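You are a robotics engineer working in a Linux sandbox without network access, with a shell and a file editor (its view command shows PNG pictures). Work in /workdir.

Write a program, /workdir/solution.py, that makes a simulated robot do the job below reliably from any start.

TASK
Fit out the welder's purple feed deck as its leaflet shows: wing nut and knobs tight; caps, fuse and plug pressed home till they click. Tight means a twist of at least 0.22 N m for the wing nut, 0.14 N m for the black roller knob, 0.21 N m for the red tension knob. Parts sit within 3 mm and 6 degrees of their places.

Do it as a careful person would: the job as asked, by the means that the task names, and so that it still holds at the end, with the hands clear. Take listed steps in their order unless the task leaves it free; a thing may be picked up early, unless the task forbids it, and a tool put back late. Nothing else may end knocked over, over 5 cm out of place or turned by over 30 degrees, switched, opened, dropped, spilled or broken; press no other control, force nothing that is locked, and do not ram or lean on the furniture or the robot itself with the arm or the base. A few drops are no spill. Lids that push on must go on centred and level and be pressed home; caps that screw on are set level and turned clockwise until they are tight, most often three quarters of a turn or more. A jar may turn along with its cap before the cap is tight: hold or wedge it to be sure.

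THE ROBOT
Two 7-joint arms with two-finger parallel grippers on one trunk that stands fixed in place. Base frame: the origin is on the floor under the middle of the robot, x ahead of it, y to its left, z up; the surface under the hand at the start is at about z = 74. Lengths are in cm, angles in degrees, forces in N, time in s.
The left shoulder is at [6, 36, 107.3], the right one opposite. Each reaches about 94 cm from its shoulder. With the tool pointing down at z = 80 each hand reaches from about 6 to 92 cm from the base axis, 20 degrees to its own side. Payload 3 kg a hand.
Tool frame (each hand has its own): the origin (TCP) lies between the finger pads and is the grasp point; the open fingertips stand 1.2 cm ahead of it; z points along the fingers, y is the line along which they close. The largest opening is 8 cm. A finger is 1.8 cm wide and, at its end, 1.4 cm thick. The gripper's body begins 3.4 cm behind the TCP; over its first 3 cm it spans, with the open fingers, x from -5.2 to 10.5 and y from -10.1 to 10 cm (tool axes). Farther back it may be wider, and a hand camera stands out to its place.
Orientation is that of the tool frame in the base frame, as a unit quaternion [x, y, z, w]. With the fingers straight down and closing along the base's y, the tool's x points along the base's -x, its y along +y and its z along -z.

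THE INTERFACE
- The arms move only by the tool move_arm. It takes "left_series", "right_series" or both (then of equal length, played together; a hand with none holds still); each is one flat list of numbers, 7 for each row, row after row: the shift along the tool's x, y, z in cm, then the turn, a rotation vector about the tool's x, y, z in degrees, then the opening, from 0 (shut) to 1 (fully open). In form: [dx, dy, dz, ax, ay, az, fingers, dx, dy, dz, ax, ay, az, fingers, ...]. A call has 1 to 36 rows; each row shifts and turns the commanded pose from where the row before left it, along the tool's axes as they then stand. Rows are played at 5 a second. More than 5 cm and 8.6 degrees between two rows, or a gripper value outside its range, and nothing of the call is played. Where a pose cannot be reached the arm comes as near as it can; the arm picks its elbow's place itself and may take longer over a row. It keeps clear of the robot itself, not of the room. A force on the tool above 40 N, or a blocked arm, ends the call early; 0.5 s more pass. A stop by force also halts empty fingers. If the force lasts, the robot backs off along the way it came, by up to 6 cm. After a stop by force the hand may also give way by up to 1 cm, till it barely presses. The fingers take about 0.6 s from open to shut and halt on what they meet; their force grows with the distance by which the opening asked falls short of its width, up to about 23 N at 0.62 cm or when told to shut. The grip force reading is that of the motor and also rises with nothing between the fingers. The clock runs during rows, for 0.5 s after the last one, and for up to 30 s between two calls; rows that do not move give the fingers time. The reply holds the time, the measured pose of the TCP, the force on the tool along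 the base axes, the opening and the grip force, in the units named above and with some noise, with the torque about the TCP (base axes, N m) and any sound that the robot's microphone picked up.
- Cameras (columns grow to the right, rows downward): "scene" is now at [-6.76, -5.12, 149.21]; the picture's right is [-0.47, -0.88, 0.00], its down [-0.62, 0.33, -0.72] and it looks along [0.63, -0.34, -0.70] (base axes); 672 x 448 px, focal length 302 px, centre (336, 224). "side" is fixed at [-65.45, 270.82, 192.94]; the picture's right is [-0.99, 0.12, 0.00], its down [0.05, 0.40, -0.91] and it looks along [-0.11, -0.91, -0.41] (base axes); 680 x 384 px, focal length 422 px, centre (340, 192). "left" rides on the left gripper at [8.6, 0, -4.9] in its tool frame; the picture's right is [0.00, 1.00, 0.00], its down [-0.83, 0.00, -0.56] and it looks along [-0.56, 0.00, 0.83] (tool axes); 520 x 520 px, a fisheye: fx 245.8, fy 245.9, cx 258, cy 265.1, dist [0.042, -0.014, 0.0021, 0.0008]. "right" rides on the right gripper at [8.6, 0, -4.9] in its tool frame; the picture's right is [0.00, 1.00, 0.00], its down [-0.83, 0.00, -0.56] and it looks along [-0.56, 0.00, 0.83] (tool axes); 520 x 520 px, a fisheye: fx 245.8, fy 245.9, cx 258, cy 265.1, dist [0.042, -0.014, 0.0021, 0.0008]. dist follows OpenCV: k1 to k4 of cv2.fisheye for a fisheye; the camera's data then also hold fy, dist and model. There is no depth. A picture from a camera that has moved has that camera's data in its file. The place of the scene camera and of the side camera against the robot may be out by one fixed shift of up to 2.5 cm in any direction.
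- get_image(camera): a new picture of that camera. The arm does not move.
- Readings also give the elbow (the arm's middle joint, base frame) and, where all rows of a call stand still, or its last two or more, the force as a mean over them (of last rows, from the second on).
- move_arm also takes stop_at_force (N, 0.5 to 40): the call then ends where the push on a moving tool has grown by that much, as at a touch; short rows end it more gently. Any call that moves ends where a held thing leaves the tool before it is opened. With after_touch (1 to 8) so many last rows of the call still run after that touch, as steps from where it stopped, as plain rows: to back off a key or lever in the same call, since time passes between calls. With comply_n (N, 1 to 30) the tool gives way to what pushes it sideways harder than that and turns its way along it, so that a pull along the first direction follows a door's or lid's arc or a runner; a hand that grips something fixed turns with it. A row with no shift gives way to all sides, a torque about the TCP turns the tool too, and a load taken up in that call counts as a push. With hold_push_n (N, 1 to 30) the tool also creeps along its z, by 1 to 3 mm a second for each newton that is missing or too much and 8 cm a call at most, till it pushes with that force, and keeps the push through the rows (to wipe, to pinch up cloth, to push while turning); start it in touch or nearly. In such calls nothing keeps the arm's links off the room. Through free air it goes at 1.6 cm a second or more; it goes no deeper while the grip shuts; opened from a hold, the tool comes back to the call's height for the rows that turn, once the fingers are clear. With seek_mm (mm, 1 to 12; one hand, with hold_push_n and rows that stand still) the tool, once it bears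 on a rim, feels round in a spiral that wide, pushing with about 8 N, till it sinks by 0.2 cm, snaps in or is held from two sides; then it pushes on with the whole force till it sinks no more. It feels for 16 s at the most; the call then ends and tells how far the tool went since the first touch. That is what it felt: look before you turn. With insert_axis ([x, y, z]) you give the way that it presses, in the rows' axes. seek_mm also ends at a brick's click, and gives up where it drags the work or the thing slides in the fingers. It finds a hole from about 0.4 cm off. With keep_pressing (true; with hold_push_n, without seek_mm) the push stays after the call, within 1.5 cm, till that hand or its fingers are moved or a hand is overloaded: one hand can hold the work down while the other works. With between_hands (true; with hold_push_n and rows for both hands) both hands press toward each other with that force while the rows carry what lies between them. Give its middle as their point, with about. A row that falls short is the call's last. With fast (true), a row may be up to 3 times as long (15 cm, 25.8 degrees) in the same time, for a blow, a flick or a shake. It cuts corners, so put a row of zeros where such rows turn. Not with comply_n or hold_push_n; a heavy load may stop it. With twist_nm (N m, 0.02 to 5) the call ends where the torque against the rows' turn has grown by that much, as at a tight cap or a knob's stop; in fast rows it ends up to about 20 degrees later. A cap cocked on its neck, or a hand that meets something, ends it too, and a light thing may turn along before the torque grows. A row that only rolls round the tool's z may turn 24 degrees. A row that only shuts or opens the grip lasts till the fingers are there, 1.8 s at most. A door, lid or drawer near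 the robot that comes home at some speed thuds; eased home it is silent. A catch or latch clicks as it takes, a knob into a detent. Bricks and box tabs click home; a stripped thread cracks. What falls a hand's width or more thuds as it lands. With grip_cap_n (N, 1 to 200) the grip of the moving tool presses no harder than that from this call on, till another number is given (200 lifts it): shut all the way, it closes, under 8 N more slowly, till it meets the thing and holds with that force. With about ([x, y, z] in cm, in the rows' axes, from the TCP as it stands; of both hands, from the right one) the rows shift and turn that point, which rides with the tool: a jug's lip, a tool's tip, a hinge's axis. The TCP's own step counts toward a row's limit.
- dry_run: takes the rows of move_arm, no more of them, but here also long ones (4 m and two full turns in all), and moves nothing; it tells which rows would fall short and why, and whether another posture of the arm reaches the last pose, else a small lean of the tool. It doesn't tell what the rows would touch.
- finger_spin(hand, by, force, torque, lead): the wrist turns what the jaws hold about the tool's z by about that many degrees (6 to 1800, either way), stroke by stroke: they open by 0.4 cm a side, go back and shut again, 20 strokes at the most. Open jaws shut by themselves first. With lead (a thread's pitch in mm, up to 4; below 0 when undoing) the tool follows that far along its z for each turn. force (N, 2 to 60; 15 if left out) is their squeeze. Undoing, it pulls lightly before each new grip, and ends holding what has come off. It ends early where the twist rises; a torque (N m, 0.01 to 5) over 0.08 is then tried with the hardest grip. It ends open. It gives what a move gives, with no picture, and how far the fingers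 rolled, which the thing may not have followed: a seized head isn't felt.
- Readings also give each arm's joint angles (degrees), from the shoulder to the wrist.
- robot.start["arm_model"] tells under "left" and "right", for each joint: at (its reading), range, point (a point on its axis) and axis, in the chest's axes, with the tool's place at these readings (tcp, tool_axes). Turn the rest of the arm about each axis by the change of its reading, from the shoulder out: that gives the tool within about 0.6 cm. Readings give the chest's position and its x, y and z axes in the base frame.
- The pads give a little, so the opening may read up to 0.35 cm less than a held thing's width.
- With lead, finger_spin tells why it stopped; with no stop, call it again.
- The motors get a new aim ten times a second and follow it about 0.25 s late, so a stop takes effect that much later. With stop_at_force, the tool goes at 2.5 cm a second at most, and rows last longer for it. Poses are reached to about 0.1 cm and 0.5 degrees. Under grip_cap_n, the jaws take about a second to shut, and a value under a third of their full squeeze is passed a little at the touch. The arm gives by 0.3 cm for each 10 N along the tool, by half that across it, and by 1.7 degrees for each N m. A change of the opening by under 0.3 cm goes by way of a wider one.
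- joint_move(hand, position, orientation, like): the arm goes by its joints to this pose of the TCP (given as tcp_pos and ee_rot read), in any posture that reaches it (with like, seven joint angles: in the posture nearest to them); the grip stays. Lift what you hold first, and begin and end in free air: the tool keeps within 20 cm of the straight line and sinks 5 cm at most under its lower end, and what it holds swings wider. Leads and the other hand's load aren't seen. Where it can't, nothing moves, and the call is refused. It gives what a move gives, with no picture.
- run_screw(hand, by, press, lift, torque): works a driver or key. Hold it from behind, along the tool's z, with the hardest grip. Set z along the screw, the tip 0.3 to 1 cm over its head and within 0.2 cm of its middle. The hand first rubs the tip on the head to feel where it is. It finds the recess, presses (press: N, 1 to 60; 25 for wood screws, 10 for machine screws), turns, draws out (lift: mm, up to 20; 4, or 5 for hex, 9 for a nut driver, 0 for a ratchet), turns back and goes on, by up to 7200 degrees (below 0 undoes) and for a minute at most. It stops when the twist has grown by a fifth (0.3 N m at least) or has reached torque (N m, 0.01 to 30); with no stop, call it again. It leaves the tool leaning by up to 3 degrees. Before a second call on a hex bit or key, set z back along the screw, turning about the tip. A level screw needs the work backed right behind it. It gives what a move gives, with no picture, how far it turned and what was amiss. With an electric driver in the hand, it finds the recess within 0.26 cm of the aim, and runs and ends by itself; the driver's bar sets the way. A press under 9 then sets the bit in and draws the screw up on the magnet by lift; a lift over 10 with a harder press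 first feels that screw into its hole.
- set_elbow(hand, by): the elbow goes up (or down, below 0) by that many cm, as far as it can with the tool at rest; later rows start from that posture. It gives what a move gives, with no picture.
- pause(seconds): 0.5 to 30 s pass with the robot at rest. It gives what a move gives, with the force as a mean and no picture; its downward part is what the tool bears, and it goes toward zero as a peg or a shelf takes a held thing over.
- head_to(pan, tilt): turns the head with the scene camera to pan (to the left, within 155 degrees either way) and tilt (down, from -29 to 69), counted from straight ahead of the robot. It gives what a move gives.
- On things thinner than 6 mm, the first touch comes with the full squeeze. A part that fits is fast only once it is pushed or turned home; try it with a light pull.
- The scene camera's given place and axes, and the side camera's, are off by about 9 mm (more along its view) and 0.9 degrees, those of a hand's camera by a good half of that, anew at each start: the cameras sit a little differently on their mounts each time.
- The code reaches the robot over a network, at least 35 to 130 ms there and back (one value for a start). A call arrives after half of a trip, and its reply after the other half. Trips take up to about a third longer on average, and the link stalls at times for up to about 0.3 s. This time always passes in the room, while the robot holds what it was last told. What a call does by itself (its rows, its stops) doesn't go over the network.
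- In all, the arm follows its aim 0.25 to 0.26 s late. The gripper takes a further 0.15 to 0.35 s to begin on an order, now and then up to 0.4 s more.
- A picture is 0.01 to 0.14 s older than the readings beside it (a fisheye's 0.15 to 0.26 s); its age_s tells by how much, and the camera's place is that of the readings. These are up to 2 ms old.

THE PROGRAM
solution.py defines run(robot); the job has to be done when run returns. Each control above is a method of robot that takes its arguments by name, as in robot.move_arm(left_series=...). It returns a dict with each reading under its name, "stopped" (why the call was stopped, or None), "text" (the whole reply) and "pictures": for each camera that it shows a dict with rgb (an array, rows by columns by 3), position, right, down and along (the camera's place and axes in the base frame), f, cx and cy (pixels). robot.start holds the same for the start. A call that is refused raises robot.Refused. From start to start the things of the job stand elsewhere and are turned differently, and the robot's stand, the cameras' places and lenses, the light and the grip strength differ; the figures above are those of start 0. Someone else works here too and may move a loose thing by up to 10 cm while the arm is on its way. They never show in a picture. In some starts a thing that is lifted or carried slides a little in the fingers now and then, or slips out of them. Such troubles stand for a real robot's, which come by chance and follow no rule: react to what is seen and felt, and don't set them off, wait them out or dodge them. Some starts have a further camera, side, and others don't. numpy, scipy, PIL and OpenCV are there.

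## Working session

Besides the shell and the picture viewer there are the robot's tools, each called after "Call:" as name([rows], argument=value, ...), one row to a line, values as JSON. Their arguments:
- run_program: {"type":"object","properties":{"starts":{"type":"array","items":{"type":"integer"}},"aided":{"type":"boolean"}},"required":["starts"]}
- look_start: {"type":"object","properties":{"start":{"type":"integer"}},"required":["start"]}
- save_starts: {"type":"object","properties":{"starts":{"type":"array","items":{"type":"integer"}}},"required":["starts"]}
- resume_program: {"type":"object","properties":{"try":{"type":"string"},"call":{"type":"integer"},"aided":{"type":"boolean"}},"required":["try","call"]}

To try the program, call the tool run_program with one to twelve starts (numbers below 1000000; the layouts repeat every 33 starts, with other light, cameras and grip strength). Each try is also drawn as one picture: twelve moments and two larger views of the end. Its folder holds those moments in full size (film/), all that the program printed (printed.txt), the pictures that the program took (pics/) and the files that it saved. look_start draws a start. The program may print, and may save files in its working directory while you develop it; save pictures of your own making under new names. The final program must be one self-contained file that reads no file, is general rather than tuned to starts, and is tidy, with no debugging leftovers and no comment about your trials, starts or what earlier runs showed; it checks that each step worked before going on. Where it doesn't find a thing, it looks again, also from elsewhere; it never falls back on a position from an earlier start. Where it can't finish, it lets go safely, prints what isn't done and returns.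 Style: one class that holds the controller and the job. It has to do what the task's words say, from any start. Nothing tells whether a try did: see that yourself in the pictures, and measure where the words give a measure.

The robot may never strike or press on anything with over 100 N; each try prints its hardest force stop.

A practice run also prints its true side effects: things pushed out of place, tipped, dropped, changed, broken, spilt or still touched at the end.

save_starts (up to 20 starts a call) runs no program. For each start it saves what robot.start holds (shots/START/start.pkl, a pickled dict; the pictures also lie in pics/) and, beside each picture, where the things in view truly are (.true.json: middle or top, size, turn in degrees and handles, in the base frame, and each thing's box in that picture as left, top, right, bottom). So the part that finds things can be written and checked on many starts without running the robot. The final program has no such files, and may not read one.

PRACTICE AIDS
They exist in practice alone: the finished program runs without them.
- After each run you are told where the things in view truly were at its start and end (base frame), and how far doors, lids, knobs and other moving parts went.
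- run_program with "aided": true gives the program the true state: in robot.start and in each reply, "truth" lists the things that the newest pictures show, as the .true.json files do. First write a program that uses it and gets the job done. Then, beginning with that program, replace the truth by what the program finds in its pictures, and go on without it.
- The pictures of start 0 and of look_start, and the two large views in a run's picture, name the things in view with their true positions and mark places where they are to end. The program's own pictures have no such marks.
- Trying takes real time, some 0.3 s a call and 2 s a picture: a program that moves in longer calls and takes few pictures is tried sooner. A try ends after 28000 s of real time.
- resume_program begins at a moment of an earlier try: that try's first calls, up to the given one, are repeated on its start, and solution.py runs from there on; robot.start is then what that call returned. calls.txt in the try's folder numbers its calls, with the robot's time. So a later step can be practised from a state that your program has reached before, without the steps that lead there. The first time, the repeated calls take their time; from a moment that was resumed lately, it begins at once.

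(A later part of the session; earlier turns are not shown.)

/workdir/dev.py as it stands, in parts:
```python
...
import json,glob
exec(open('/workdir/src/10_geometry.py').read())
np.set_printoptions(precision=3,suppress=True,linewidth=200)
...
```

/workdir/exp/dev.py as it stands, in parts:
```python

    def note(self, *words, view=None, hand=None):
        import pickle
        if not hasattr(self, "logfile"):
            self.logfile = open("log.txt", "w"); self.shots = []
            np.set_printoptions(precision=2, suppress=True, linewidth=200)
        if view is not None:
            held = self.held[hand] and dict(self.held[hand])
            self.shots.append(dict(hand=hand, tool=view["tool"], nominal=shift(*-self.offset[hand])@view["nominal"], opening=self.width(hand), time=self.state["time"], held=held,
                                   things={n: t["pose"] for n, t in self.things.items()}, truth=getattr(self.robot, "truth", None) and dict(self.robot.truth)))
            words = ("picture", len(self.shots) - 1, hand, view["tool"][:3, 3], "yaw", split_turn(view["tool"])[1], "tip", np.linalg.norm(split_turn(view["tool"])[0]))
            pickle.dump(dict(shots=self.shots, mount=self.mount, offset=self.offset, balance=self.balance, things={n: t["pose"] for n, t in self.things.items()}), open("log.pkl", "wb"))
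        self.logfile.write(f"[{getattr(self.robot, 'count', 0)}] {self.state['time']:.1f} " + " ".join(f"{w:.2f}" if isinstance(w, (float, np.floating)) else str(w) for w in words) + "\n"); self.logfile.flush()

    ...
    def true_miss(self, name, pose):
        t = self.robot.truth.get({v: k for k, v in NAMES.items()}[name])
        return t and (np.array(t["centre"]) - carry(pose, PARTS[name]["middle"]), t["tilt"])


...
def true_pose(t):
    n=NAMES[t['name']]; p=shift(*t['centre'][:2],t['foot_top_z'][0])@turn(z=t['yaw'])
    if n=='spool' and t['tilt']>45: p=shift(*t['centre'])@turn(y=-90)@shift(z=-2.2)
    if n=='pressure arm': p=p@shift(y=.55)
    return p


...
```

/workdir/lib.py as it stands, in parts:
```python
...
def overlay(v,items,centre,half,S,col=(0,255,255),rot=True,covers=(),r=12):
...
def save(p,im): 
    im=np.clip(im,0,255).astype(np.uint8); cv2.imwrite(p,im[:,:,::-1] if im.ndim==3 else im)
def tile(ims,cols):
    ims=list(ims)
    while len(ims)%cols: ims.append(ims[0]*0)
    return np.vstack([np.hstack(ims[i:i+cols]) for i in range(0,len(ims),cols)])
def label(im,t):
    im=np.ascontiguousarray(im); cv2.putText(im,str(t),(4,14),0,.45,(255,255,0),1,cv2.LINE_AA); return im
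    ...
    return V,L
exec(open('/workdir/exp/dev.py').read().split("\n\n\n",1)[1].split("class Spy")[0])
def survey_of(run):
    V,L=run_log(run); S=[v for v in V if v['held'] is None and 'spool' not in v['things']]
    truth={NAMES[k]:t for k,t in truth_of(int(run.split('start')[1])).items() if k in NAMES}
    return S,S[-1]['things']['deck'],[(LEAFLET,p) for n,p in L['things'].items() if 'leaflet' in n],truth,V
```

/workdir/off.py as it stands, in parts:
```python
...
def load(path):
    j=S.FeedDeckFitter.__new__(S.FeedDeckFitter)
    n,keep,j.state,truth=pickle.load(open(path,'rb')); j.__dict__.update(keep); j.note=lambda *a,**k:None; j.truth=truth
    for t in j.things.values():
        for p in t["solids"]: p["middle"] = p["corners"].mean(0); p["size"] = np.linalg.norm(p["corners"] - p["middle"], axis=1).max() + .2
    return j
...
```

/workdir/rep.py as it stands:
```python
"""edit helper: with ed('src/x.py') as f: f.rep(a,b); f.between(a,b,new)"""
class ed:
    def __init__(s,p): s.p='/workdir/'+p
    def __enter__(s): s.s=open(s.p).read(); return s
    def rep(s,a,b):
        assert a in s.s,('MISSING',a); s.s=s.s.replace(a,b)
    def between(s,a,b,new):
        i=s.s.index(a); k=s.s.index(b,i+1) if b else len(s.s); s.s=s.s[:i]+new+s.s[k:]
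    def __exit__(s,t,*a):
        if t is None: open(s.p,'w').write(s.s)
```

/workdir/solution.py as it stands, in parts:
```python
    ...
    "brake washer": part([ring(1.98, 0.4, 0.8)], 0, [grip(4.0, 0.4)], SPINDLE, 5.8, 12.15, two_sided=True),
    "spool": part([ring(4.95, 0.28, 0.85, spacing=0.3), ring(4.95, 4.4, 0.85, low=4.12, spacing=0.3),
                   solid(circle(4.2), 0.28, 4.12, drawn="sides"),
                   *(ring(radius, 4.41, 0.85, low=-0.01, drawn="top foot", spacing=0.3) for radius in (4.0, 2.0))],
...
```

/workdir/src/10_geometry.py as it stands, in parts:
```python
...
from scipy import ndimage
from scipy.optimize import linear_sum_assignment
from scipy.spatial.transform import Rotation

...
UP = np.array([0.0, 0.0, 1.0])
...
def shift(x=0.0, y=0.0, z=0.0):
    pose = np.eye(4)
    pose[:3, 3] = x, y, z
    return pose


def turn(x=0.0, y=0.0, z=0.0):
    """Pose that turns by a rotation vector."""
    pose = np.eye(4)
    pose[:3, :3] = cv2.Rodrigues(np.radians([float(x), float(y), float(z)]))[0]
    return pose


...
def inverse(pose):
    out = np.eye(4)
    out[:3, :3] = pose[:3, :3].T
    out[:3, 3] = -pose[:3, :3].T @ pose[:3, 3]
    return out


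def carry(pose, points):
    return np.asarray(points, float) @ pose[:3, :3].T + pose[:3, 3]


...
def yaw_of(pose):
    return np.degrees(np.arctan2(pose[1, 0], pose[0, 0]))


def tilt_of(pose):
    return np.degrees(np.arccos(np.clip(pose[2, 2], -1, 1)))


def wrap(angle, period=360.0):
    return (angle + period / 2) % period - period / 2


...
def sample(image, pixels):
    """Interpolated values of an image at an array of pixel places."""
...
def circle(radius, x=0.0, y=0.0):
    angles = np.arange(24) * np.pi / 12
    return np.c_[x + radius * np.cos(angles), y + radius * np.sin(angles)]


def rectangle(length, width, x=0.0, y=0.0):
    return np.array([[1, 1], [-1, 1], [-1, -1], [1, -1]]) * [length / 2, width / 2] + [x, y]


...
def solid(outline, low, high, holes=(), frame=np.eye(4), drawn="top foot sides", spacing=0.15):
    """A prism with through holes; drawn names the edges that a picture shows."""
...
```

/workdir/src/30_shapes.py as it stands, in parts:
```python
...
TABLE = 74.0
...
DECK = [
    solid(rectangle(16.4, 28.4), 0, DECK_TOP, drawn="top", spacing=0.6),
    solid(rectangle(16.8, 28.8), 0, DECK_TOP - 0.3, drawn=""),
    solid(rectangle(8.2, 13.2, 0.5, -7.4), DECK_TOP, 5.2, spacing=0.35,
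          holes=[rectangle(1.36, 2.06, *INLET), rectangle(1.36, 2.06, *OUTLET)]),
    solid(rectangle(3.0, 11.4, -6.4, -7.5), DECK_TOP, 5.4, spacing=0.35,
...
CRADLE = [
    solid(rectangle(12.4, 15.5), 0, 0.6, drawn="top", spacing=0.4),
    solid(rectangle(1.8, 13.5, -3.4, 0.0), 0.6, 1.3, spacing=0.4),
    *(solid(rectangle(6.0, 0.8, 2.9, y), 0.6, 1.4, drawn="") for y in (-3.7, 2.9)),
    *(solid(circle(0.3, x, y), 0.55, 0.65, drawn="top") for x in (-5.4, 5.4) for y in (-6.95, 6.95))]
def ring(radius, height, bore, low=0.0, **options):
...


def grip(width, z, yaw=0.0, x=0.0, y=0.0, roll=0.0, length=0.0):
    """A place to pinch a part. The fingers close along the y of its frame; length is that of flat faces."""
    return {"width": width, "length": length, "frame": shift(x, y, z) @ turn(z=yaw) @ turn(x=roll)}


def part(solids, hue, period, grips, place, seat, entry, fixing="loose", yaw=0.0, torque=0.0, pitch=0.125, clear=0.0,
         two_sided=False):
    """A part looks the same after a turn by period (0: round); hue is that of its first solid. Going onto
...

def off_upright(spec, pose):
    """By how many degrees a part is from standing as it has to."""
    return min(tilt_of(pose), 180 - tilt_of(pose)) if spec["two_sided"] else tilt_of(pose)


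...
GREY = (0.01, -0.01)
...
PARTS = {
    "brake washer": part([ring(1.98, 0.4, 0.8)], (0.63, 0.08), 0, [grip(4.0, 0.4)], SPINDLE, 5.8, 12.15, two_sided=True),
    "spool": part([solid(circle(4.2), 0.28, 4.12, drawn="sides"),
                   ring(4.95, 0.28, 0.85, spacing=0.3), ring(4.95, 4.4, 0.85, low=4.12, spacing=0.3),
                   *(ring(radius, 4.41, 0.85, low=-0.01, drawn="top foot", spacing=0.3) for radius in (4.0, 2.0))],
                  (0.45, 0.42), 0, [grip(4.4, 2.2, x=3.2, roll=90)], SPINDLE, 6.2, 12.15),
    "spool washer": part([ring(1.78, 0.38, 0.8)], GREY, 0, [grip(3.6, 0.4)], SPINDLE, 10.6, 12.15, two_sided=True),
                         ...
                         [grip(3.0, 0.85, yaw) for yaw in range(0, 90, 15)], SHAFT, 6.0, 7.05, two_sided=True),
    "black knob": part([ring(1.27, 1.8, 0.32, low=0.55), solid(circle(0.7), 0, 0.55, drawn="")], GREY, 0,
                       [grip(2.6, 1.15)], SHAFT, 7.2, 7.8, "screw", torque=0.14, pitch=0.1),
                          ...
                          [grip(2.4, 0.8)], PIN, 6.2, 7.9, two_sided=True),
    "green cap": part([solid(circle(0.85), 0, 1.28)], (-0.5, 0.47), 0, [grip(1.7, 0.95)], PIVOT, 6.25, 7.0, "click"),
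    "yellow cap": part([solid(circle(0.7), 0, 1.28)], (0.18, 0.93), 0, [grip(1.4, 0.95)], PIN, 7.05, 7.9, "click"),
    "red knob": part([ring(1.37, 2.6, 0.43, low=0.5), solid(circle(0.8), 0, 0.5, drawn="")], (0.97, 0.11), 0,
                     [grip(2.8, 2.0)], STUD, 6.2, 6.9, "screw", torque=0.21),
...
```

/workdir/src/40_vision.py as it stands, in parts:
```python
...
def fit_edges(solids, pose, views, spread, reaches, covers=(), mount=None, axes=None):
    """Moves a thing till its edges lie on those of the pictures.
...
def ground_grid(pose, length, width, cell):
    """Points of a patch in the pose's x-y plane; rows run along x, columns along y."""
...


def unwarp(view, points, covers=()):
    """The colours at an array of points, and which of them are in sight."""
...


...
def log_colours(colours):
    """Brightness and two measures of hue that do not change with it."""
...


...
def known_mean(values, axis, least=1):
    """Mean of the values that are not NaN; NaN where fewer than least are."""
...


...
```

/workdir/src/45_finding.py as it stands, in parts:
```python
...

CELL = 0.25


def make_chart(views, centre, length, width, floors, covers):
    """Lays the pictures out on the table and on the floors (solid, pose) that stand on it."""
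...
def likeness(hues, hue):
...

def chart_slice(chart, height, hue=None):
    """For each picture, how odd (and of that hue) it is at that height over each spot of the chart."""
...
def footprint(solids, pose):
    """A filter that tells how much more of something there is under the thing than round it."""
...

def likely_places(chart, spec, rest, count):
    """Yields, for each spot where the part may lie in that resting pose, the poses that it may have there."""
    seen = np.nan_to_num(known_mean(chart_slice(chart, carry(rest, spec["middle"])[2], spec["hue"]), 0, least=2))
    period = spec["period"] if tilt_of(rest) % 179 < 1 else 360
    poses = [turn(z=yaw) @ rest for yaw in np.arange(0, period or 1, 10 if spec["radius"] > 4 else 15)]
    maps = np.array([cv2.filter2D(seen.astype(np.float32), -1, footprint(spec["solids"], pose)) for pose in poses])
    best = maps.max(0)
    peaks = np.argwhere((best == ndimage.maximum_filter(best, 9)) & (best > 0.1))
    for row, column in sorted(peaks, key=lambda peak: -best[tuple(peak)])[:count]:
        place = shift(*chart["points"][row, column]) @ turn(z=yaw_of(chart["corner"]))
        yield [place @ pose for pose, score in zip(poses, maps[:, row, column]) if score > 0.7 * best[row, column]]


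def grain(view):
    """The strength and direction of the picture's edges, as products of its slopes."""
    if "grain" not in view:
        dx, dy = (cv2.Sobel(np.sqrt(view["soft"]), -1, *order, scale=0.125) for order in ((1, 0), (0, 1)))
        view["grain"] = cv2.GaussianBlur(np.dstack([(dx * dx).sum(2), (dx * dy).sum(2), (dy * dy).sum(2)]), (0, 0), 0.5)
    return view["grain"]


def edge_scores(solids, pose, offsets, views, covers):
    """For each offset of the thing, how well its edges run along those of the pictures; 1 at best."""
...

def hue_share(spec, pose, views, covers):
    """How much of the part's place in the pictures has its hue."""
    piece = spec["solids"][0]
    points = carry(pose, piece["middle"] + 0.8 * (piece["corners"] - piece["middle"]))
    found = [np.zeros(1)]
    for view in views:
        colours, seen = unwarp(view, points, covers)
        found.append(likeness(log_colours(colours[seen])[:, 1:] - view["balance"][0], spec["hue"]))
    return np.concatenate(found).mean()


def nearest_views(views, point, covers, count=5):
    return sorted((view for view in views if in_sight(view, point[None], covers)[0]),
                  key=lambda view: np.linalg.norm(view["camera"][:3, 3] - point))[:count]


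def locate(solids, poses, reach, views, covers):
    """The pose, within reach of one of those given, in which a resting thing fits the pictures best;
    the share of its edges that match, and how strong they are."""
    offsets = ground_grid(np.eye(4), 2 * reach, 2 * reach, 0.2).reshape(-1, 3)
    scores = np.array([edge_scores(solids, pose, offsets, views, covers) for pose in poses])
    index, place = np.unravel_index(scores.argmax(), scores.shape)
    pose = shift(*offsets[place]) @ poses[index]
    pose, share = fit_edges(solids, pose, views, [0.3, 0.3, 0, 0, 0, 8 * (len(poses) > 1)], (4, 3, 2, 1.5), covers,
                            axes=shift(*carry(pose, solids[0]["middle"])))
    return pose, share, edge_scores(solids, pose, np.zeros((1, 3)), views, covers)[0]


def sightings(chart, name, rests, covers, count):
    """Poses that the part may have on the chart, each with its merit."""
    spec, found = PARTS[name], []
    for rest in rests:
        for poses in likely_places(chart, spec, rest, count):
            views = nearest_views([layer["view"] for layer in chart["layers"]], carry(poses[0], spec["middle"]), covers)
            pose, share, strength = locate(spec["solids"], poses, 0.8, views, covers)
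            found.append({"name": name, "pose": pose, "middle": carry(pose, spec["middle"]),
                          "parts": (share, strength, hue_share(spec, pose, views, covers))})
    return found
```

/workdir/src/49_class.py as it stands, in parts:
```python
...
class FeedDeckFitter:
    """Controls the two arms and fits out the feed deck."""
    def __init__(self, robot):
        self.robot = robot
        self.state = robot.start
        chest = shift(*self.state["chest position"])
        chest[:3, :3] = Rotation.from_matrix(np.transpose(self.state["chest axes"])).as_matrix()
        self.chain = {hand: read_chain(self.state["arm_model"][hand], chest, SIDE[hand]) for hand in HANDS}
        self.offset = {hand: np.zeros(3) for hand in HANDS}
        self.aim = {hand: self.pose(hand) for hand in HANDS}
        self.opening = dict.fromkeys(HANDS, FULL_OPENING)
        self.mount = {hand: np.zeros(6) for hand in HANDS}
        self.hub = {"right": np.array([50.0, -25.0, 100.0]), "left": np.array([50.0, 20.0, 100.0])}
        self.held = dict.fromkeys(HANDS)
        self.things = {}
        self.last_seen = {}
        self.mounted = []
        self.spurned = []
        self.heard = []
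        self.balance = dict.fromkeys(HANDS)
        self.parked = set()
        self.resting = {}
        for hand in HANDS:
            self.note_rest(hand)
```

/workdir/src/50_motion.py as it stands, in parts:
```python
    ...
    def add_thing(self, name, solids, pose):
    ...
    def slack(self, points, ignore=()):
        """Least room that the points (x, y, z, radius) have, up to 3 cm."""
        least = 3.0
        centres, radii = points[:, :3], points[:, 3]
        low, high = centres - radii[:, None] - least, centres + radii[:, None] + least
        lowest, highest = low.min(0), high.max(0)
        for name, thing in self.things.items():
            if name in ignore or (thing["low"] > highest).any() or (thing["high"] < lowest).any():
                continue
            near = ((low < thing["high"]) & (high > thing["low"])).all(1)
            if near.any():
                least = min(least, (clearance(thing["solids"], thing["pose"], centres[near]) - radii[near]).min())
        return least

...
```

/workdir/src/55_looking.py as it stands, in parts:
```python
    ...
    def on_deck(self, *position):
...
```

```bash
cd /workdir && python3 - <<'E'
from rep import ed
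with ed('src/10_geometry.py') as f:
    f.rep("from scipy.optimize import linear_sum_assignment\n","from scipy.spatial import ConvexHull\n")
with ed('src/30_shapes.py') as f:
    f.rep('''def off_upright(spec, pose):''','''def resting_poses(spec):
    """The poses in which a part can lie on a level surface, its middle over the origin; the upright one first."""
    weights = [cv2.contourArea(np.float32(piece["outline"])) * (piece["high"] - piece["low"]) for piece in spec["solids"]]
    centre = np.average([piece["middle"] for piece in spec["solids"]], 0, weights)
    faces, poses = ConvexHull(spec["corners"]).equations, {}
    for *normal, offset in sorted(faces, key=lambda face: (round(face[2], 2), -face[0])):
        depth = -np.dot(normal, centre) - offset
        if (faces @ [*(centre + depth * np.array(normal)), 1]).max() < 1e-3:
            slope, bearing = np.degrees([np.arccos(-normal[2]), np.arctan2(normal[1], normal[0])])
            bearing *= 1 < slope < 179
            pose = turn(y=slope) @ turn(z=-bearing)
            key = (round((min(slope, 180 - slope) if spec["two_sided"] else slope) / 10),
                   round(abs(wrap(bearing, spec["period"] or 1)) / 45))
            poses.setdefault(key, shift(*-carry(pose, spec["middle"])[:2], -offset) @ pose)
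    return list(poses.values())


def off_upright(spec, pose):''')
    f.rep('''def grip(width''','''def mouth(radius):
    """The rim of a bore in a part's underside."""
    return solid(circle(radius), 0.0, 0.01, drawn="foot")


def grip(width''')
    f.rep('''solid(circle(0.7), 0, 0.55, drawn="")], GREY, 0,''','''solid(circle(0.7), 0, 0.55), mouth(0.32)], GREY, 0,''')
    f.rep('''solid(circle(0.8), 0, 0.5, drawn="")], (0.97''','''solid(circle(0.8), 0, 0.5), mouth(0.43)], (0.97''')
    f.rep('''part([solid(circle(0.85), 0, 1.28)], (-0.5, 0.47), 0, [grip''','''part([solid(circle(0.85), 0, 1.28), mouth(0.53)], (-0.5, 0.47), 0,
                      [grip''')
    f.rep('''part([solid(circle(0.7), 0, 1.28)], (0.18, 0.93), 0, [grip''','''part([solid(circle(0.7), 0, 1.28), mouth(0.43)], (0.18, 0.93), 0,
                       [grip''')
with ed('src/45_finding.py') as f:
    f.between('def likely_places','def grain','''def likely_places(chart, spec, rest):
    """The spots where the part may lie in that resting pose: how likely each is, and the poses that it may have there."""
    seen = np.nan_to_num(known_mean(chart_slice(chart, carry(rest, spec["middle"])[2], spec["hue"]), 0))
    period = spec["period"] if tilt_of(rest) % 179 < 1 else 360
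    poses = [turn(z=yaw) @ rest for yaw in np.arange(0, period or 1, 10 if spec["radius"] > 4 else 15)]
    maps = np.array([cv2.filter2D(np.float32(seen), -1, footprint(spec["solids"], pose)) for pose in poses])
    best, places = maps.max(0), []
    for row, column in np.argwhere((best == ndimage.maximum_filter(best, 9)) & (best > 0.1)):
        place, scores = shift(*chart["points"][row, column]) @ turn(z=yaw_of(chart["corner"])), maps[:, row, column]
        places.append((scores.max(), [place @ pose for pose, score in zip(poses, scores) if score > 0.7 * scores.max()]))
    return places


''')
    f.between('def hue_share','def nearest_views','''def inner_points(piece, pose):
    return carry(pose, piece["middle"] + 0.8 * (piece["corners"] - piece["middle"]))


def hue_share(spec, pose, views, covers):
    """How much of the part's place in the pictures has its hue."""
    found = [np.zeros(1)]
    for view in views:
        colours, seen = unwarp(view, inner_points(spec["solids"][0], pose), [*covers, (spec["solids"][1:], pose)])
        found.append(likeness(log_colours(colours[seen])[:, 1:] - view["balance"][0], spec["hue"]))
    return np.concatenate(found).mean()


''')
    f.between('def locate',None,'''def locate(solids, poses, reach, views, covers):
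    """The pose, within reach of one of those given, in which a resting thing fits the pictures best;
    and the share of its edges that match."""
    offsets = ground_grid(np.eye(4), 2 * reach, 2 * reach, 0.2).reshape(-1, 3)
    scores = np.array([edge_scores(solids, pose, offsets, views, covers) for pose in poses])
    index, place = np.unravel_index(scores.argmax(), scores.shape)
    pose = shift(*offsets[place]) @ poses[index]
    return fit_edges(solids, pose, views, [0.3, 0.3, 0, 0, 0, 8 * (len(poses) > 1)], (4, 3, 2, 1.5), covers,
                     axes=shift(*carry(pose, solids[0]["middle"])))


# ---- Whatever else stands on the table, or may stand where no picture shows it, makes up the relief. ----

LEVELS = np.array([1.8, 3.6, 6.6, 10.6])


def near_things(relief, things, margin):
    """Which cells lie under the things (solids, pose) or within the margin of them."""
    inside = np.zeros(relief["filled"].shape[:2], np.uint8)
    for solids, pose in things:
        for piece in solids:
            corners = carry(inverse(relief["corner"]) @ pose, piece["corners"])[:, 1::-1]
            cv2.fillConvexPoly(inside, cv2.convexHull(np.round(corners / CELL).astype(np.int32)), 1)
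    return ndimage.distance_transform_edt(inside == 0) * CELL <= margin


def clear_relief(relief, things):
    """Takes known things out of the relief, with their shadows."""
    known = near_things(relief, things, 1.0)
    labels, _ = ndimage.label(relief["filled"][..., 0] & ~known)
    kept = np.isin(labels, labels[~near_things(relief, things, 2.2)]) & (labels > 0)
    relief["filled"] &= kept[..., None]
    relief["away"] = np.float32(np.dstack([ndimage.distance_transform_edt(~level) * CELL
                                           for level in np.moveaxis(relief["filled"], -1, 0)]))


def make_relief(chart):
    filled = []
    for height in (0.0, *LEVELS[:-1]):
        slices = chart_slice(chart, height)
        odd = np.nan_to_num(known_mean(slices, 0), nan=1.0) > (0.7 if height else 0.4)
        odd = ndimage.binary_opening(ndimage.binary_closing(np.pad(odd, 4, constant_values=True), iterations=2), iterations=2)
        filled.append(odd[4:-4, 4:-4] & (filled[-1] if filled else True))
    return {"corner": chart["corner"], "filled": np.dstack(filled)}


def relief_clearance(relief, points):
    """Distance of each point from the relief, which is at its highest beyond its borders."""
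    local = carry(inverse(relief["corner"]), points)
    away, above = sample(relief["away"], local[:, 1::-1] / CELL), local[:, 2:] - LEVELS
    return np.where(away > 0, np.hypot(away, np.maximum(above, 0)), above).min(1)
''')
with ed('src/49_class.py') as f:
    f.rep("        self.things = {}\n","        self.things = {}\n        self.relief = None\n")
with ed('src/50_motion.py') as f:
    f.rep('''        least = 3.0
        centres, radii = points[:, :3], points[:, 3]
''','''        least = 3.0
        centres, radii = points[:, :3], points[:, 3]
        if self.relief is not None and "relief" not in ignore:
            least = min(least, (relief_clearance(self.relief, centres) - radii).min())
''')
open('src/57_searching.py','w').write('''
    # ---- Finding the parts ----

    def chart(self, views, centre, length, width):
        """A chart of the table round a point, with the level tops of the deck and the cradle."""
        floors = [(DECK[index], self.on_deck()) for index in (0, 2, 3)]
        if "cradle" in self.things:
            floors += [(piece, self.things["cradle"]["pose"]) for piece in CRADLE[:2]]
        centre = shift(*centre[:2], TABLE) @ turn(z=yaw_of(self.on_deck()))
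        return make_chart(views, centre, length, width, floors, self.covers(centre[:3, 3], reach=length))

    def sight(self, chart, name, rests, count=16):
        """The pose on the chart, clear of all known things, that the part most likely has; and its merit."""
        spec, views, best = PARTS[name], [layer["view"] for layer in chart["layers"]], (None, 0.0)

        def taken(pose):
            points = inner_points(spec["solids"][0], pose)
            return self.slack(np.c_[points, np.zeros(len(points))], (name, "unseen", "relief", "cradle")) < -0.25

        places = sorted((place for rest in rests for place in likely_places(chart, spec, rest)), key=lambda place: -place[0])
        for _, poses in itertools.islice((place for place in places if not all(map(taken, place[1]))), count):
            middle = carry(poses[0], spec["middle"])
            covers = self.covers(middle, but=(name,))
            nearest = nearest_views(views, middle, covers)
            pose, share = locate(spec["solids"], poses, 0.8, nearest, covers)
            merit = share * min(1.0, hue_share(spec, pose, nearest, covers) / 0.55)
            self.note("   sight", name, (inverse(self.on_deck()) @ pose)[:3, 3], round(tilt_of(pose)), share, merit, level=1)  #dev
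            if merit > best[1] and not taken(pose):
                best = pose, merit
            if best[1] > SURE and len(rests) < 3:
                break
        return best

    def find_cradle(self, views):
        """Places the cradle in which the spool stands."""
        middle = carry(self.things["spool"]["pose"], PARTS["spool"]["middle"])
        axis, covers = self.things["spool"]["pose"][:3, 2], self.covers(middle)
        poses = [shift(*middle[:2], TABLE) @ turn(z=np.degrees(np.arctan2(axis[1], axis[0])) + side + yaw) @ shift(-2.9, 0.4)
                 for side in (-90, 90) for yaw in (-3, 0, 3)]
        pose, share = locate(CRADLE, poses, 1.4, nearest_views(views, middle + 5.5 * UP, covers, 8), covers)
        self.note("cradle", (inverse(self.on_deck()) @ pose)[:3, 3], yaw_of(pose) - yaw_of(self.on_deck()), share)  #dev
        if share > 0.4:
            self.add_thing("cradle", CRADLE, pose)

    def find_parts(self, views):
        """Places the parts that the pictures show, the plainest first, and notes all else as the relief."""
        chart = self.chart(views, self.on_deck(2, 5)[:3, 3], 80, 94)
        missing = sorted(PARTS, key=lambda name: (name != "spool", -PARTS[name]["radius"] - 9 * np.linalg.norm(PARTS[name]["hue"])))
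        for least in (SURE, LIKELY):
            for name in list(missing):
                upright = resting_poses(PARTS[name])[0]
                rests = [shift(z=CRADLE[0]["high"]) @ resting_poses(PARTS[name])[-1]] if name == "spool" else \\
                    [upright, shift(z=CRADLE[1]["high"]) @ upright][:1 + ("washer" in name)]
                pose, merit = self.sight(chart, name, rests)
                self.note("FOUND", name, merit, pose is not None and self.true_miss(name, pose))  #dev
                if merit > least or merit > LIKELY and np.linalg.norm(PARTS[name]["hue"]) > 0.3:
                    self.add_thing(name, PARTS[name]["solids"], pose)
                    missing.remove(name)
                    if name == "spool":
                        self.find_cradle(views)
        del self.things["unseen"]
        self.relief = make_relief(chart)
        clear_relief(self.relief, self.covers(self.on_deck()[:3, 3], reach=100))
''')
with ed('src/45_finding.py') as f:
    f.rep("CELL = 0.25\n","CELL = 0.25\nSURE, LIKELY = 0.7, 0.5\n")
with ed('exp/dev.py') as f:
    f.rep("def note(self, *words, view=None, hand=None):\n","def note(self, *words, view=None, hand=None, level=0):\n        if level: return\n")
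open('offj.py','w').write('''"""offline job object with survey views"""
from lib import *
import lib,types
src=''.join(open(f).read() for f in sorted(glob.glob('/workdir/src/[4-8]*.py')) if f>'/workdir/src/49')
exec(compile(src,'cls','exec'),lib.__dict__); FeedDeckFitter=lib.FeedDeckFitter
np.set_printoptions(precision=2)
def job(run,level=0):
    V,deck,leaf,T,A=survey_of(run); d=(glob.glob(f'/workdir/data/{run}')+glob.glob(f'/workdir/runs/{run}'))[0]
    j=FeedDeckFitter.__new__(FeedDeckFitter); n,keep,j.state,_=pickle.load(open(d+'/ck_surveyed.pkl','rb')); j.__dict__.update(keep); j.relief=None
    wall=j.things['wall']; j.things={}; j.add_thing('deck',DECK,deck); j.add_thing("table", [solid(rectangle(110, 300), -5, 0, drawn="")], shift(75, 0, TABLE)); j.add_thing("unseen", [solid(rectangle(110, 300), 0, 10.6, drawn="")], shift(75, 0, TABLE))
    j.add_thing('wall',[solid(rectangle(20, 300, 10), -TABLE, 150, drawn="")],wall['pose'])
    for i,l in enumerate(leaf): j.add_thing(f'leaflet {i}',*l)
    j.lines=[]
    def note(*w,level=0,**k):
        j.lines.append(w)
        if level<=j.level: print(*[f'{x:.2f}' if isinstance(x,float) else x for x in w])
    j.level=level; j.note=note; j.T=T
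    j.true_miss=lambda n,p:(np.array(T[n]['centre'])-carry(p,PARTS[n]['middle']))
    return j,V,A
''')
E
cat > t35.py <<'E'
from offj import *
ims=[]
for run in sys.argv[2:]:
    j,V,_=job(run,int(sys.argv[1])); t=time.time(); j.find_parts(V)
    F={w[1]:w for w in j.lines if w[0]=='FOUND'}
    print(run,f'{time.time()-t:.0f}s','missing',[n for n in PARTS if n not in j.things],'low',{n:round(float(w[2]),2) for n,w in F.items() if w[2]<.68},'off',{n:w[3] for n,w in F.items() if w[3] is not False and np.linalg.norm(w[3][:2])>.2},[w[1:] for w in j.lines if w[0]=='cradle'])
    im=np.dstack([j.relief['filled'].sum(2)*60]*3).astype(np.uint8); im[near_things(j.relief,j.covers(j.on_deck()[:3,3],reach=100),0)]=(0,120,0); ims.append(im[::-1,::-1])
    pickle.dump(j.__dict__|dict(note=None,true_miss=None),open(f'data/{run}/found.pkl','wb'))
save('v/a.png',tile(ims,3))
E
python3 -c "
from lib import *
for n,s in PARTS.items(): print(n,[(round(tilt_of(p)),round(float(carry(p,s['middle'])[2]),2),round(float(carry(p,s['corners'])[:,2].min()),2)) for p in resting_poses(s)])
"; python3 t35.py 0 027_start5
```

```text
brake washer [(0, 0.2, 0.0), (90, 1.96, 0.0)]
spool [(0, 2.21, 0.0), (90, 4.91, 0.0), (180, 2.21, -0.0)]
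spool washer [(0, 0.19, 0.0), (90, 1.76, 0.0)]
collar [(0, 0.68, 0.0), (90, 1.19, 0.0)]
wing nut [(0, 1.18, 0.0), (52, 1.58, -0.0), (52, 1.57, -0.0), (106, 0.78, 0.0), (116, 0.73, 0.0), (180, 1.18, -0.0)]
drive roller [(0, 0.59, 0.0), (90, 1.49, -0.0), (90, 1.49, -0.0)]
black knob [(0, 0.9, 0.0), (44, 1.13, 0.0), (90, 1.26, 0.0), (180, 0.9, -0.0)]
inlet guide [(0, 1.65, 0.0), (74, 1.41, 0.0), (78, 1.46, -0.0), (90, 0.65, -0.0), (180, 1.65, 0.0)]
outlet guide [(0, 1.65, 0.0), (74, 1.41, 0.0), (78, 1.46, -0.0), (90, 0.65, -0.0), (180, 1.65, 0.0)]
pressure arm [(0, 1.32, 0.0), (90, 6.1, 0.0), (90, 1.55, -0.0), (90, 6.1, 0.0), (107, 1.39, -0.0), (137, 0.81, -0.0)]
idler bearing [(0, 0.4, 0.0), (90, 1.19, 0.0)]
green cap [(0, 0.64, 0.0), (90, 0.84, 0.0), (180, 0.64, 0.0)]
yellow cap [(0, 0.64, 0.0), (90, 0.69, -0.0), (180, 0.64, 0.0)]
red knob [(0, 1.3, 0.0), (42, 1.5, 0.0), (90, 1.36, 0.0), (180, 1.3, 0.0)]
fuse [(0, 1.35, 0.0), (90, 0.8, 0.0), (90, 0.6, 0.0), (180, 1.35, 0.0)]
plug [(0, 1.77, 0.0), (90, 1.58, 0.0), (90, 0.67, 0.0), (180, 1.77, 0.0)]
FOUND spool 0.00 False
FOUND red knob 0.88 [-0.06  0.04  0.  ]
FOUND yellow cap 0.65 [-0.08  0.03 -0.04]
FOUND fuse 0.69 [-0.03 -0.03 -0.06]
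FOUND outlet guide 0.82 [-0.05  0.02 -0.05]
FOUND plug 0.81 [-0.04  0.01  0.03]
FOUND brake washer 0.64 [ 0.03 -0.02  0.  ]
FOUND green cap 0.58 [-0.04 -0.06 -0.04]
FOUND pressure arm 0.72 [-0.06  0.04 -0.02]
FOUND wing nut 0.85 [-0.02 -0.03  0.02]
FOUND inlet guide 0.72 [-0.04  0.05 -0.05]
FOUND spool washer 0.87 [-0.02 -0.05  0.01]
FOUND drive roller 0.86 [0.03 0.05 0.01]
FOUND black knob 0.84 [-0.05  0.02  0.  ]
FOUND collar 0.90 [-0.   -0.02  0.02]
FOUND idler bearing 0.81 [-0.    0.08  0.  ]
FOUND spool 0.00 False
027_start5 32s missing ['spool'] low {'spool': 0.0, 'yellow cap': 0.65, 'brake washer': 0.64, 'green cap': 0.58} off {} []
```

```bash
cd /workdir && python3 - <<'E'
from rep import ed
with ed('src/30_shapes.py') as f:
    f.rep('''        if (faces @ [*(centre + depth * np.array(normal)), 1]).max() < 1e-3:''','''        if (faces @ [*(centre + depth * np.array(normal)), 1]).max() < 1e-3 and depth < -3.1 * (faces @ [*centre, 1]).max():''')
with ed('src/57_searching.py') as f:
    f.between("                upright = resting","                pose, merit",'''                rest = resting_poses(PARTS[name])[name == "spool"]
                heights = [CRADLE[0]["high"]] if name == "spool" else [0.0, CRADLE[1]["high"]][:1 + ("washer" in name)]
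''')
    f.rep("self.sight(chart, name, rests)","self.sight(chart, name, [shift(z=height) @ rest for height in heights])")
E
python3 t35.py -1 027_start5 027_start14 027_start15 027_start16 027_start17 027_start19
```

```text
027_start5 24s missing ['spool', 'plug'] low {'spool': 0.0, 'yellow cap': 0.65, 'plug': 0.3, 'brake washer': 0.64, 'green cap': 0.58} off {'plug': array([0.55, 0.88, 0.22])} []
027_start14 21s missing ['spool', 'plug'] low {'spool': 0.0, 'fuse': 0.65, 'plug': 0.23} off {'plug': array([-0.04,  0.38,  0.22])} []
027_start15 20s missing ['spool', 'plug'] low {'spool': 0.0, 'plug': 0.26, 'brake washer': 0.66} off {'plug': array([-0.12,  0.33,  0.22])} []
027_start16 29s missing ['spool', 'plug'] low {'spool': 0.0, 'plug': 0.27, 'brake washer': 0.66} off {'plug': array([ 0.23, -0.22,  0.22])} []
027_start17 23s missing ['spool', 'plug'] low {'spool': 0.0, 'plug': 0.32, 'brake washer': 0.64} off {'plug': array([-0.95,  0.55,  0.22])} []
027_start19 29s missing ['spool', 'plug'] low {'spool': 0.0, 'plug': 0.23, 'brake washer': 0.63} off {'plug': array([-0.04,  0.22,  0.22])} []
```

```bash
cd /workdir && python3 - <<'E'
from rep import ed
with ed('src/30_shapes.py') as f:
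    f.rep('''        if (faces @ [*(centre + depth * np.array(normal)), 1]).max() < 1e-3 and depth < -3.1 * (faces @ [*centre, 1]).max():''','''        steady = normal[2] < -0.99 or depth < -3.1 * (faces @ [*centre, 1]).max()
        if steady and (faces @ [*(centre + depth * np.array(normal)), 1]).max() < 1e-3:''')
E
cat > t36.py <<'E'
from offj import *
ims=[]
for run in ('027_start5','027_start16'):
    j,V,_=job(run,1); ch=j.chart(V,j.on_deck(-3,25)[:3,3],30,30); spec=PARTS['spool']; pose=true_pose(j.T['spool'])
    H=[]
    for v in V:
        c,s=unwarp(v,inner_points(spec['solids'][0],pose),[(spec['solids'][1:],pose)]); H.append(log_colours(c[s])[:,1:]-v['balance'][0])
    H=np.vstack(H); print(len(H),np.percentile(H,[10,25,50,75,90],0))
    for hue in (None,spec['hue']): ims.append(np.nan_to_num(known_mean(chart_slice(ch,5.5,hue),0))[::-1,::-1]*255)
    rest=shift(z=.6)@resting_poses(spec)[1]; print(rest,[(round(float(s),2),len(p)) for s,p in likely_places(ch,spec,rest)]); j.sight(ch,'spool',[rest])
    vs=nearest_views(V,carry(pose,spec['middle']),[]); print(fit_edges(spec['solids'],pose,vs,[.3,.3,0,0,0,8],(4,3,2,1.5),axes=shift(*carry(pose,spec['middle'])))[1])
save('v/a.png',cv2.resize(tile(ims,4),None,fx=2,fy=2))
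E
python3 t36.py
```

```text
Traceback (most recent call last):
  File "/workdir/t36.py", line 8, in <module>
    H=np.vstack(H); print(len(H),np.percentile(H,[10,25,50,75,90],0))
                                 ~~~~~~~~~~~~~^^^^^^^^^^^^^^^^^^^^^^
IndexError: index -1 is out of bounds for axis 0 with size 0
```

```bash
cd /workdir && python3 - <<'E'
from rep import ed
with ed('src/45_finding.py') as f:
    f.rep('''    return carry(pose, piece["middle"] + 0.8 * (piece["corners"] - piece["middle"]))''','''    arms = piece["corners"] - piece["middle"]
    return carry(pose, piece["middle"] + arms * np.maximum(1 - 0.23 / arms.max(0), 0))''')
    f.rep('[*covers, (spec["solids"][1:], pose)]','covers')
with ed('src/30_shapes.py') as f:
    f.rep('''[solid(circle(4.2), 0.28, 4.12, drawn="sides"),
                   ring(4.95, 0.28, 0.85, spacing=0.3), ring(4.95, 4.4, 0.85, low=4.12, spacing=0.3),''','''[ring(4.95, 0.28, 0.85, spacing=0.3), ring(4.95, 4.4, 0.85, low=4.12, spacing=0.3),
                   solid(circle(4.2), 0.28, 4.12, drawn="sides"),''')
    f.rep("(0.45, 0.42), 0,","(-0.45, -0.55), 0,")
E
sed -i "s/,\[(spec\['solids'\]\[1:\],pose)\])/)/" t36.py; python3 t36.py
```

```text
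518 [[-0.34 -0.57]
 [-0.22 -0.5 ]
 [ 0.   -0.31]
 [ 0.12  0.02]
 [ 0.39  0.3 ]]
[[ 0.   -0.    1.   -2.2 ]
 [ 0.13  0.99  0.    0.  ]
 [-0.99  0.13  0.    5.51]
 [ 0.    0.    0.    1.  ]] [(0.1, 24), (0.12, 18)]
   sight spool [-2.62 26.16  5.51] 90 0.32 0.15
   sight spool [-4.89 26.64  5.51] 90 0.30 0.03
0.8641917293233082
578 [[-0.38 -0.59]
 [-0.29 -0.55]
 [-0.04 -0.36]
 [ 0.08  0.02]
 [ 0.37  0.34]]
[[ 0.   -0.    1.   -2.2 ]
 [ 0.13  0.99  0.    0.  ]
 [-0.99  0.13  0.    5.51]
 [ 0.    0.    0.    1.  ]] [(0.14, 18), (0.14, 16), (0.1, 14)]
   sight spool [ 2.1  25.38  5.49] 90 0.31 0.18
   sight spool [-2.23 23.64  5.49] 90 0.26 0.06
   sight spool [ 1.48 25.51  5.49] 90 0.39 0.34
0.7772861356932154
```

```bash
cd /workdir && python3 - <<'E'
from rep import ed
with ed('src/30_shapes.py') as f:
    f.rep('''[ring(4.95, 0.28, 0.85, spacing=0.3), ring(4.95, 4.4, 0.85, low=4.12, spacing=0.3),
                   solid(circle(4.2), 0.28, 4.12, drawn="sides"),''','''[solid(circle(4.2), 0.28, 4.12, drawn="sides"),
                   ring(4.95, 0.28, 0.85, spacing=0.3), ring(4.95, 4.4, 0.85, low=4.12, spacing=0.3),''')
    f.rep("(-0.45, -0.55), 0,","(0.45, 0.42), 0,")
    f.rep("bearing *= 1 < slope < 179",'bearing *= 1 < slope < 179 and spec["period"] > 0')
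    f.rep('''shift(*-carry(pose, spec["middle"])[:2], -offset) @ pose''','''shift(*-carry(pose, spec["middle"])[:2], -carry(pose, spec["corners"])[:, 2].min()) @ pose''')
E
python3 t36.py
```

```text
505 [[-0.25 -0.5 ]
 [-0.01 -0.18]
 [ 0.12  0.08]
 [ 0.39  0.27]
 [ 0.47  0.39]]
[[ 0.    0.    1.   -2.2 ]
 [ 0.    1.    0.    0.  ]
 [-1.    0.    0.    5.55]
 [ 0.    0.    0.    1.  ]] [(0.34, 20)]
   sight spool [ 1.77 25.51  5.55] 90 0.86 0.47
0.8641917293233082
558 [[-0.31 -0.53]
 [-0.04 -0.27]
 [ 0.07  0.04]
 [ 0.38  0.29]
 [ 0.44  0.4 ]]
[[ 0.    0.    1.   -2.2 ]
 [ 0.    1.    0.    0.  ]
 [-1.    0.    0.    5.55]
 [ 0.    0.    0.    1.  ]] [(0.12, 14), (0.11, 10), (0.11, 10), (0.29, 28)]
   sight spool [ 1.96 25.57  5.53] 90 0.44 0.25
   sight spool [-5.9  40.02  5.53] 90 0.18 0.06
   sight spool [-4.25 40.45  5.53] 90 0.21 0.08
   sight spool [-3.68 41.48  5.53] 90 0.27 0.10
0.7772861356932154
```

```bash
cd /workdir && python3 - <<'E'
from rep import ed
with ed('src/30_shapes.py') as f:
    f.rep('''[solid(circle(4.2), 0.28, 4.12, drawn="sides"),''','''[solid(circle(4.1), 1.8, 2.6, drawn=""), solid(circle(4.2), 0.28, 4.12, drawn="sides"),''')
with ed('src/57_searching.py') as f:
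    f.rep("for side in (-90, 90)","for side in (0, 180)")
E
cat >> t36.py <<'E'
off=ground_grid(np.eye(4),1.6,1.6,.2); print(carry(inverse(j.on_deck()),pose[:3,3]),yaw_of(j.on_deck()),j.T['spool'])
print(edge_scores(spec['solids'],pose,off.reshape(-1,3),vs,[]).reshape(9,9))
p,m=j.sight(ch,'spool',[rest]); print(p,pose)
save('v/a.png',tile([overlay(v,[(spec['solids'],p)],carry(p,spec['middle']),90,1.6,r=8) for v in vs],5))
E
python3 t36.py | tail -32
```

```text
 [ 0.43  0.44]
 [ 0.5   0.53]]
[[ 0.    0.    1.   -2.2 ]
 [ 0.    1.    0.    0.  ]
 [-1.    0.    0.    5.55]
 [ 0.    0.    0.    1.  ]] [(0.12, 14), (0.11, 10), (0.11, 10), (0.29, 28)]
   sight spool [ 1.96 25.57  5.53] 90 0.44 0.44
   sight spool [-5.9  40.02  5.53] 90 0.18 0.08
   sight spool [-4.25 40.45  5.53] 90 0.21 0.11
   sight spool [-3.68 41.48  5.53] 90 0.27 0.10
0.7772861356932154
[ 1.75 25.45  5.48] -0.03280389785014236 {'name': 'blue wire spool', 'centre': [69.3, 4.5, 79.5], 'size': [9.8, 9.8, 4.4], 'yaw': -90.0, 'tilt': 90, 'foot_top_z': [74.6, 84.4], 'box': [247, 174, 282, 209]}
[[0.17 0.19 0.19 0.2  0.22 0.21 0.19 0.19 0.18]
 [0.2  0.21 0.22 0.24 0.27 0.26 0.23 0.22 0.21]
 [0.22 0.23 0.25 0.28 0.34 0.33 0.27 0.24 0.24]
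 [0.27 0.28 0.3  0.37 0.45 0.44 0.35 0.3  0.29]
 [0.33 0.34 0.38 0.48 0.57 0.56 0.46 0.37 0.35]
 [0.33 0.34 0.37 0.45 0.53 0.51 0.42 0.35 0.32]
 [0.31 0.32 0.32 0.37 0.43 0.43 0.37 0.32 0.3 ]
 [0.28 0.29 0.29 0.31 0.35 0.36 0.32 0.29 0.27]
 [0.23 0.24 0.24 0.24 0.27 0.27 0.25 0.24 0.22]]
   sight spool [ 1.96 25.57  5.53] 90 0.44 0.44
   sight spool [-5.9  40.02  5.53] 90 0.18 0.08
   sight spool [-4.25 40.45  5.53] 90 0.21 0.11
   sight spool [-3.68 41.48  5.53] 90 0.27 0.10
[[-0.    0.02 -1.   71.71]
 [-0.   -1.   -0.02  4.62]
 [-1.   -0.    0.   79.55]
 [ 0.    0.    0.    1.  ]] [[ 0.   0.  -1.  71.5]
 [ 0.   1.   0.   4.5]
 [ 1.   0.   0.  79.5]
 [ 0.   0.   0.   1. ]]
```

```bash
cd /workdir && python3 - <<'E'
from rep import ed
with ed('src/57_searching.py') as f:
    f.rep("poses, 0.8, nearest",'poses, 1.6 if spec["radius"] > 4 else 0.8, nearest')
E
python3 t35.py -1 027_start5 027_start14 027_start15 027_start16 027_start17 027_start19
```

```text
027_start5 23s missing [] low {'yellow cap': 0.65, 'fuse': 0.59, 'green cap': 0.58} off {} [(array([-3.31, 25.74,  0.  ]), np.float64(0.02891056285914423), np.float64(0.6578680203045685))]
027_start14 21s missing [] low {'fuse': 0.53} off {} [(array([-3.3 , 25.73,  0.01]), np.float64(0.07973877510533112), np.float64(0.7399193548387096))]
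027_start15 16s missing [] low {'fuse': 0.65} off {} [(array([-3.32, 25.72,  0.01]), np.float64(0.18862368882022806), np.float64(0.7412551440329218))]
027_start16 19s missing [] low {'fuse': 0.53} off {} [(array([-3.31, 25.77, -0.02]), np.float64(0.06273924716156766), np.float64(0.7394711067580804))]
027_start17 18s missing [] low {'fuse': 0.57} off {} [(array([-3.27, 25.71, -0.01]), np.float64(0.07201267145564387), np.float64(0.6478053939714437))]
027_start19 23s missing [] low {'spool': 0.64, 'fuse': 0.63} off {} [(array([-3.29, 25.74, -0.  ]), np.float64(0.07660041740403407), np.float64(0.7019691325172964))]
```

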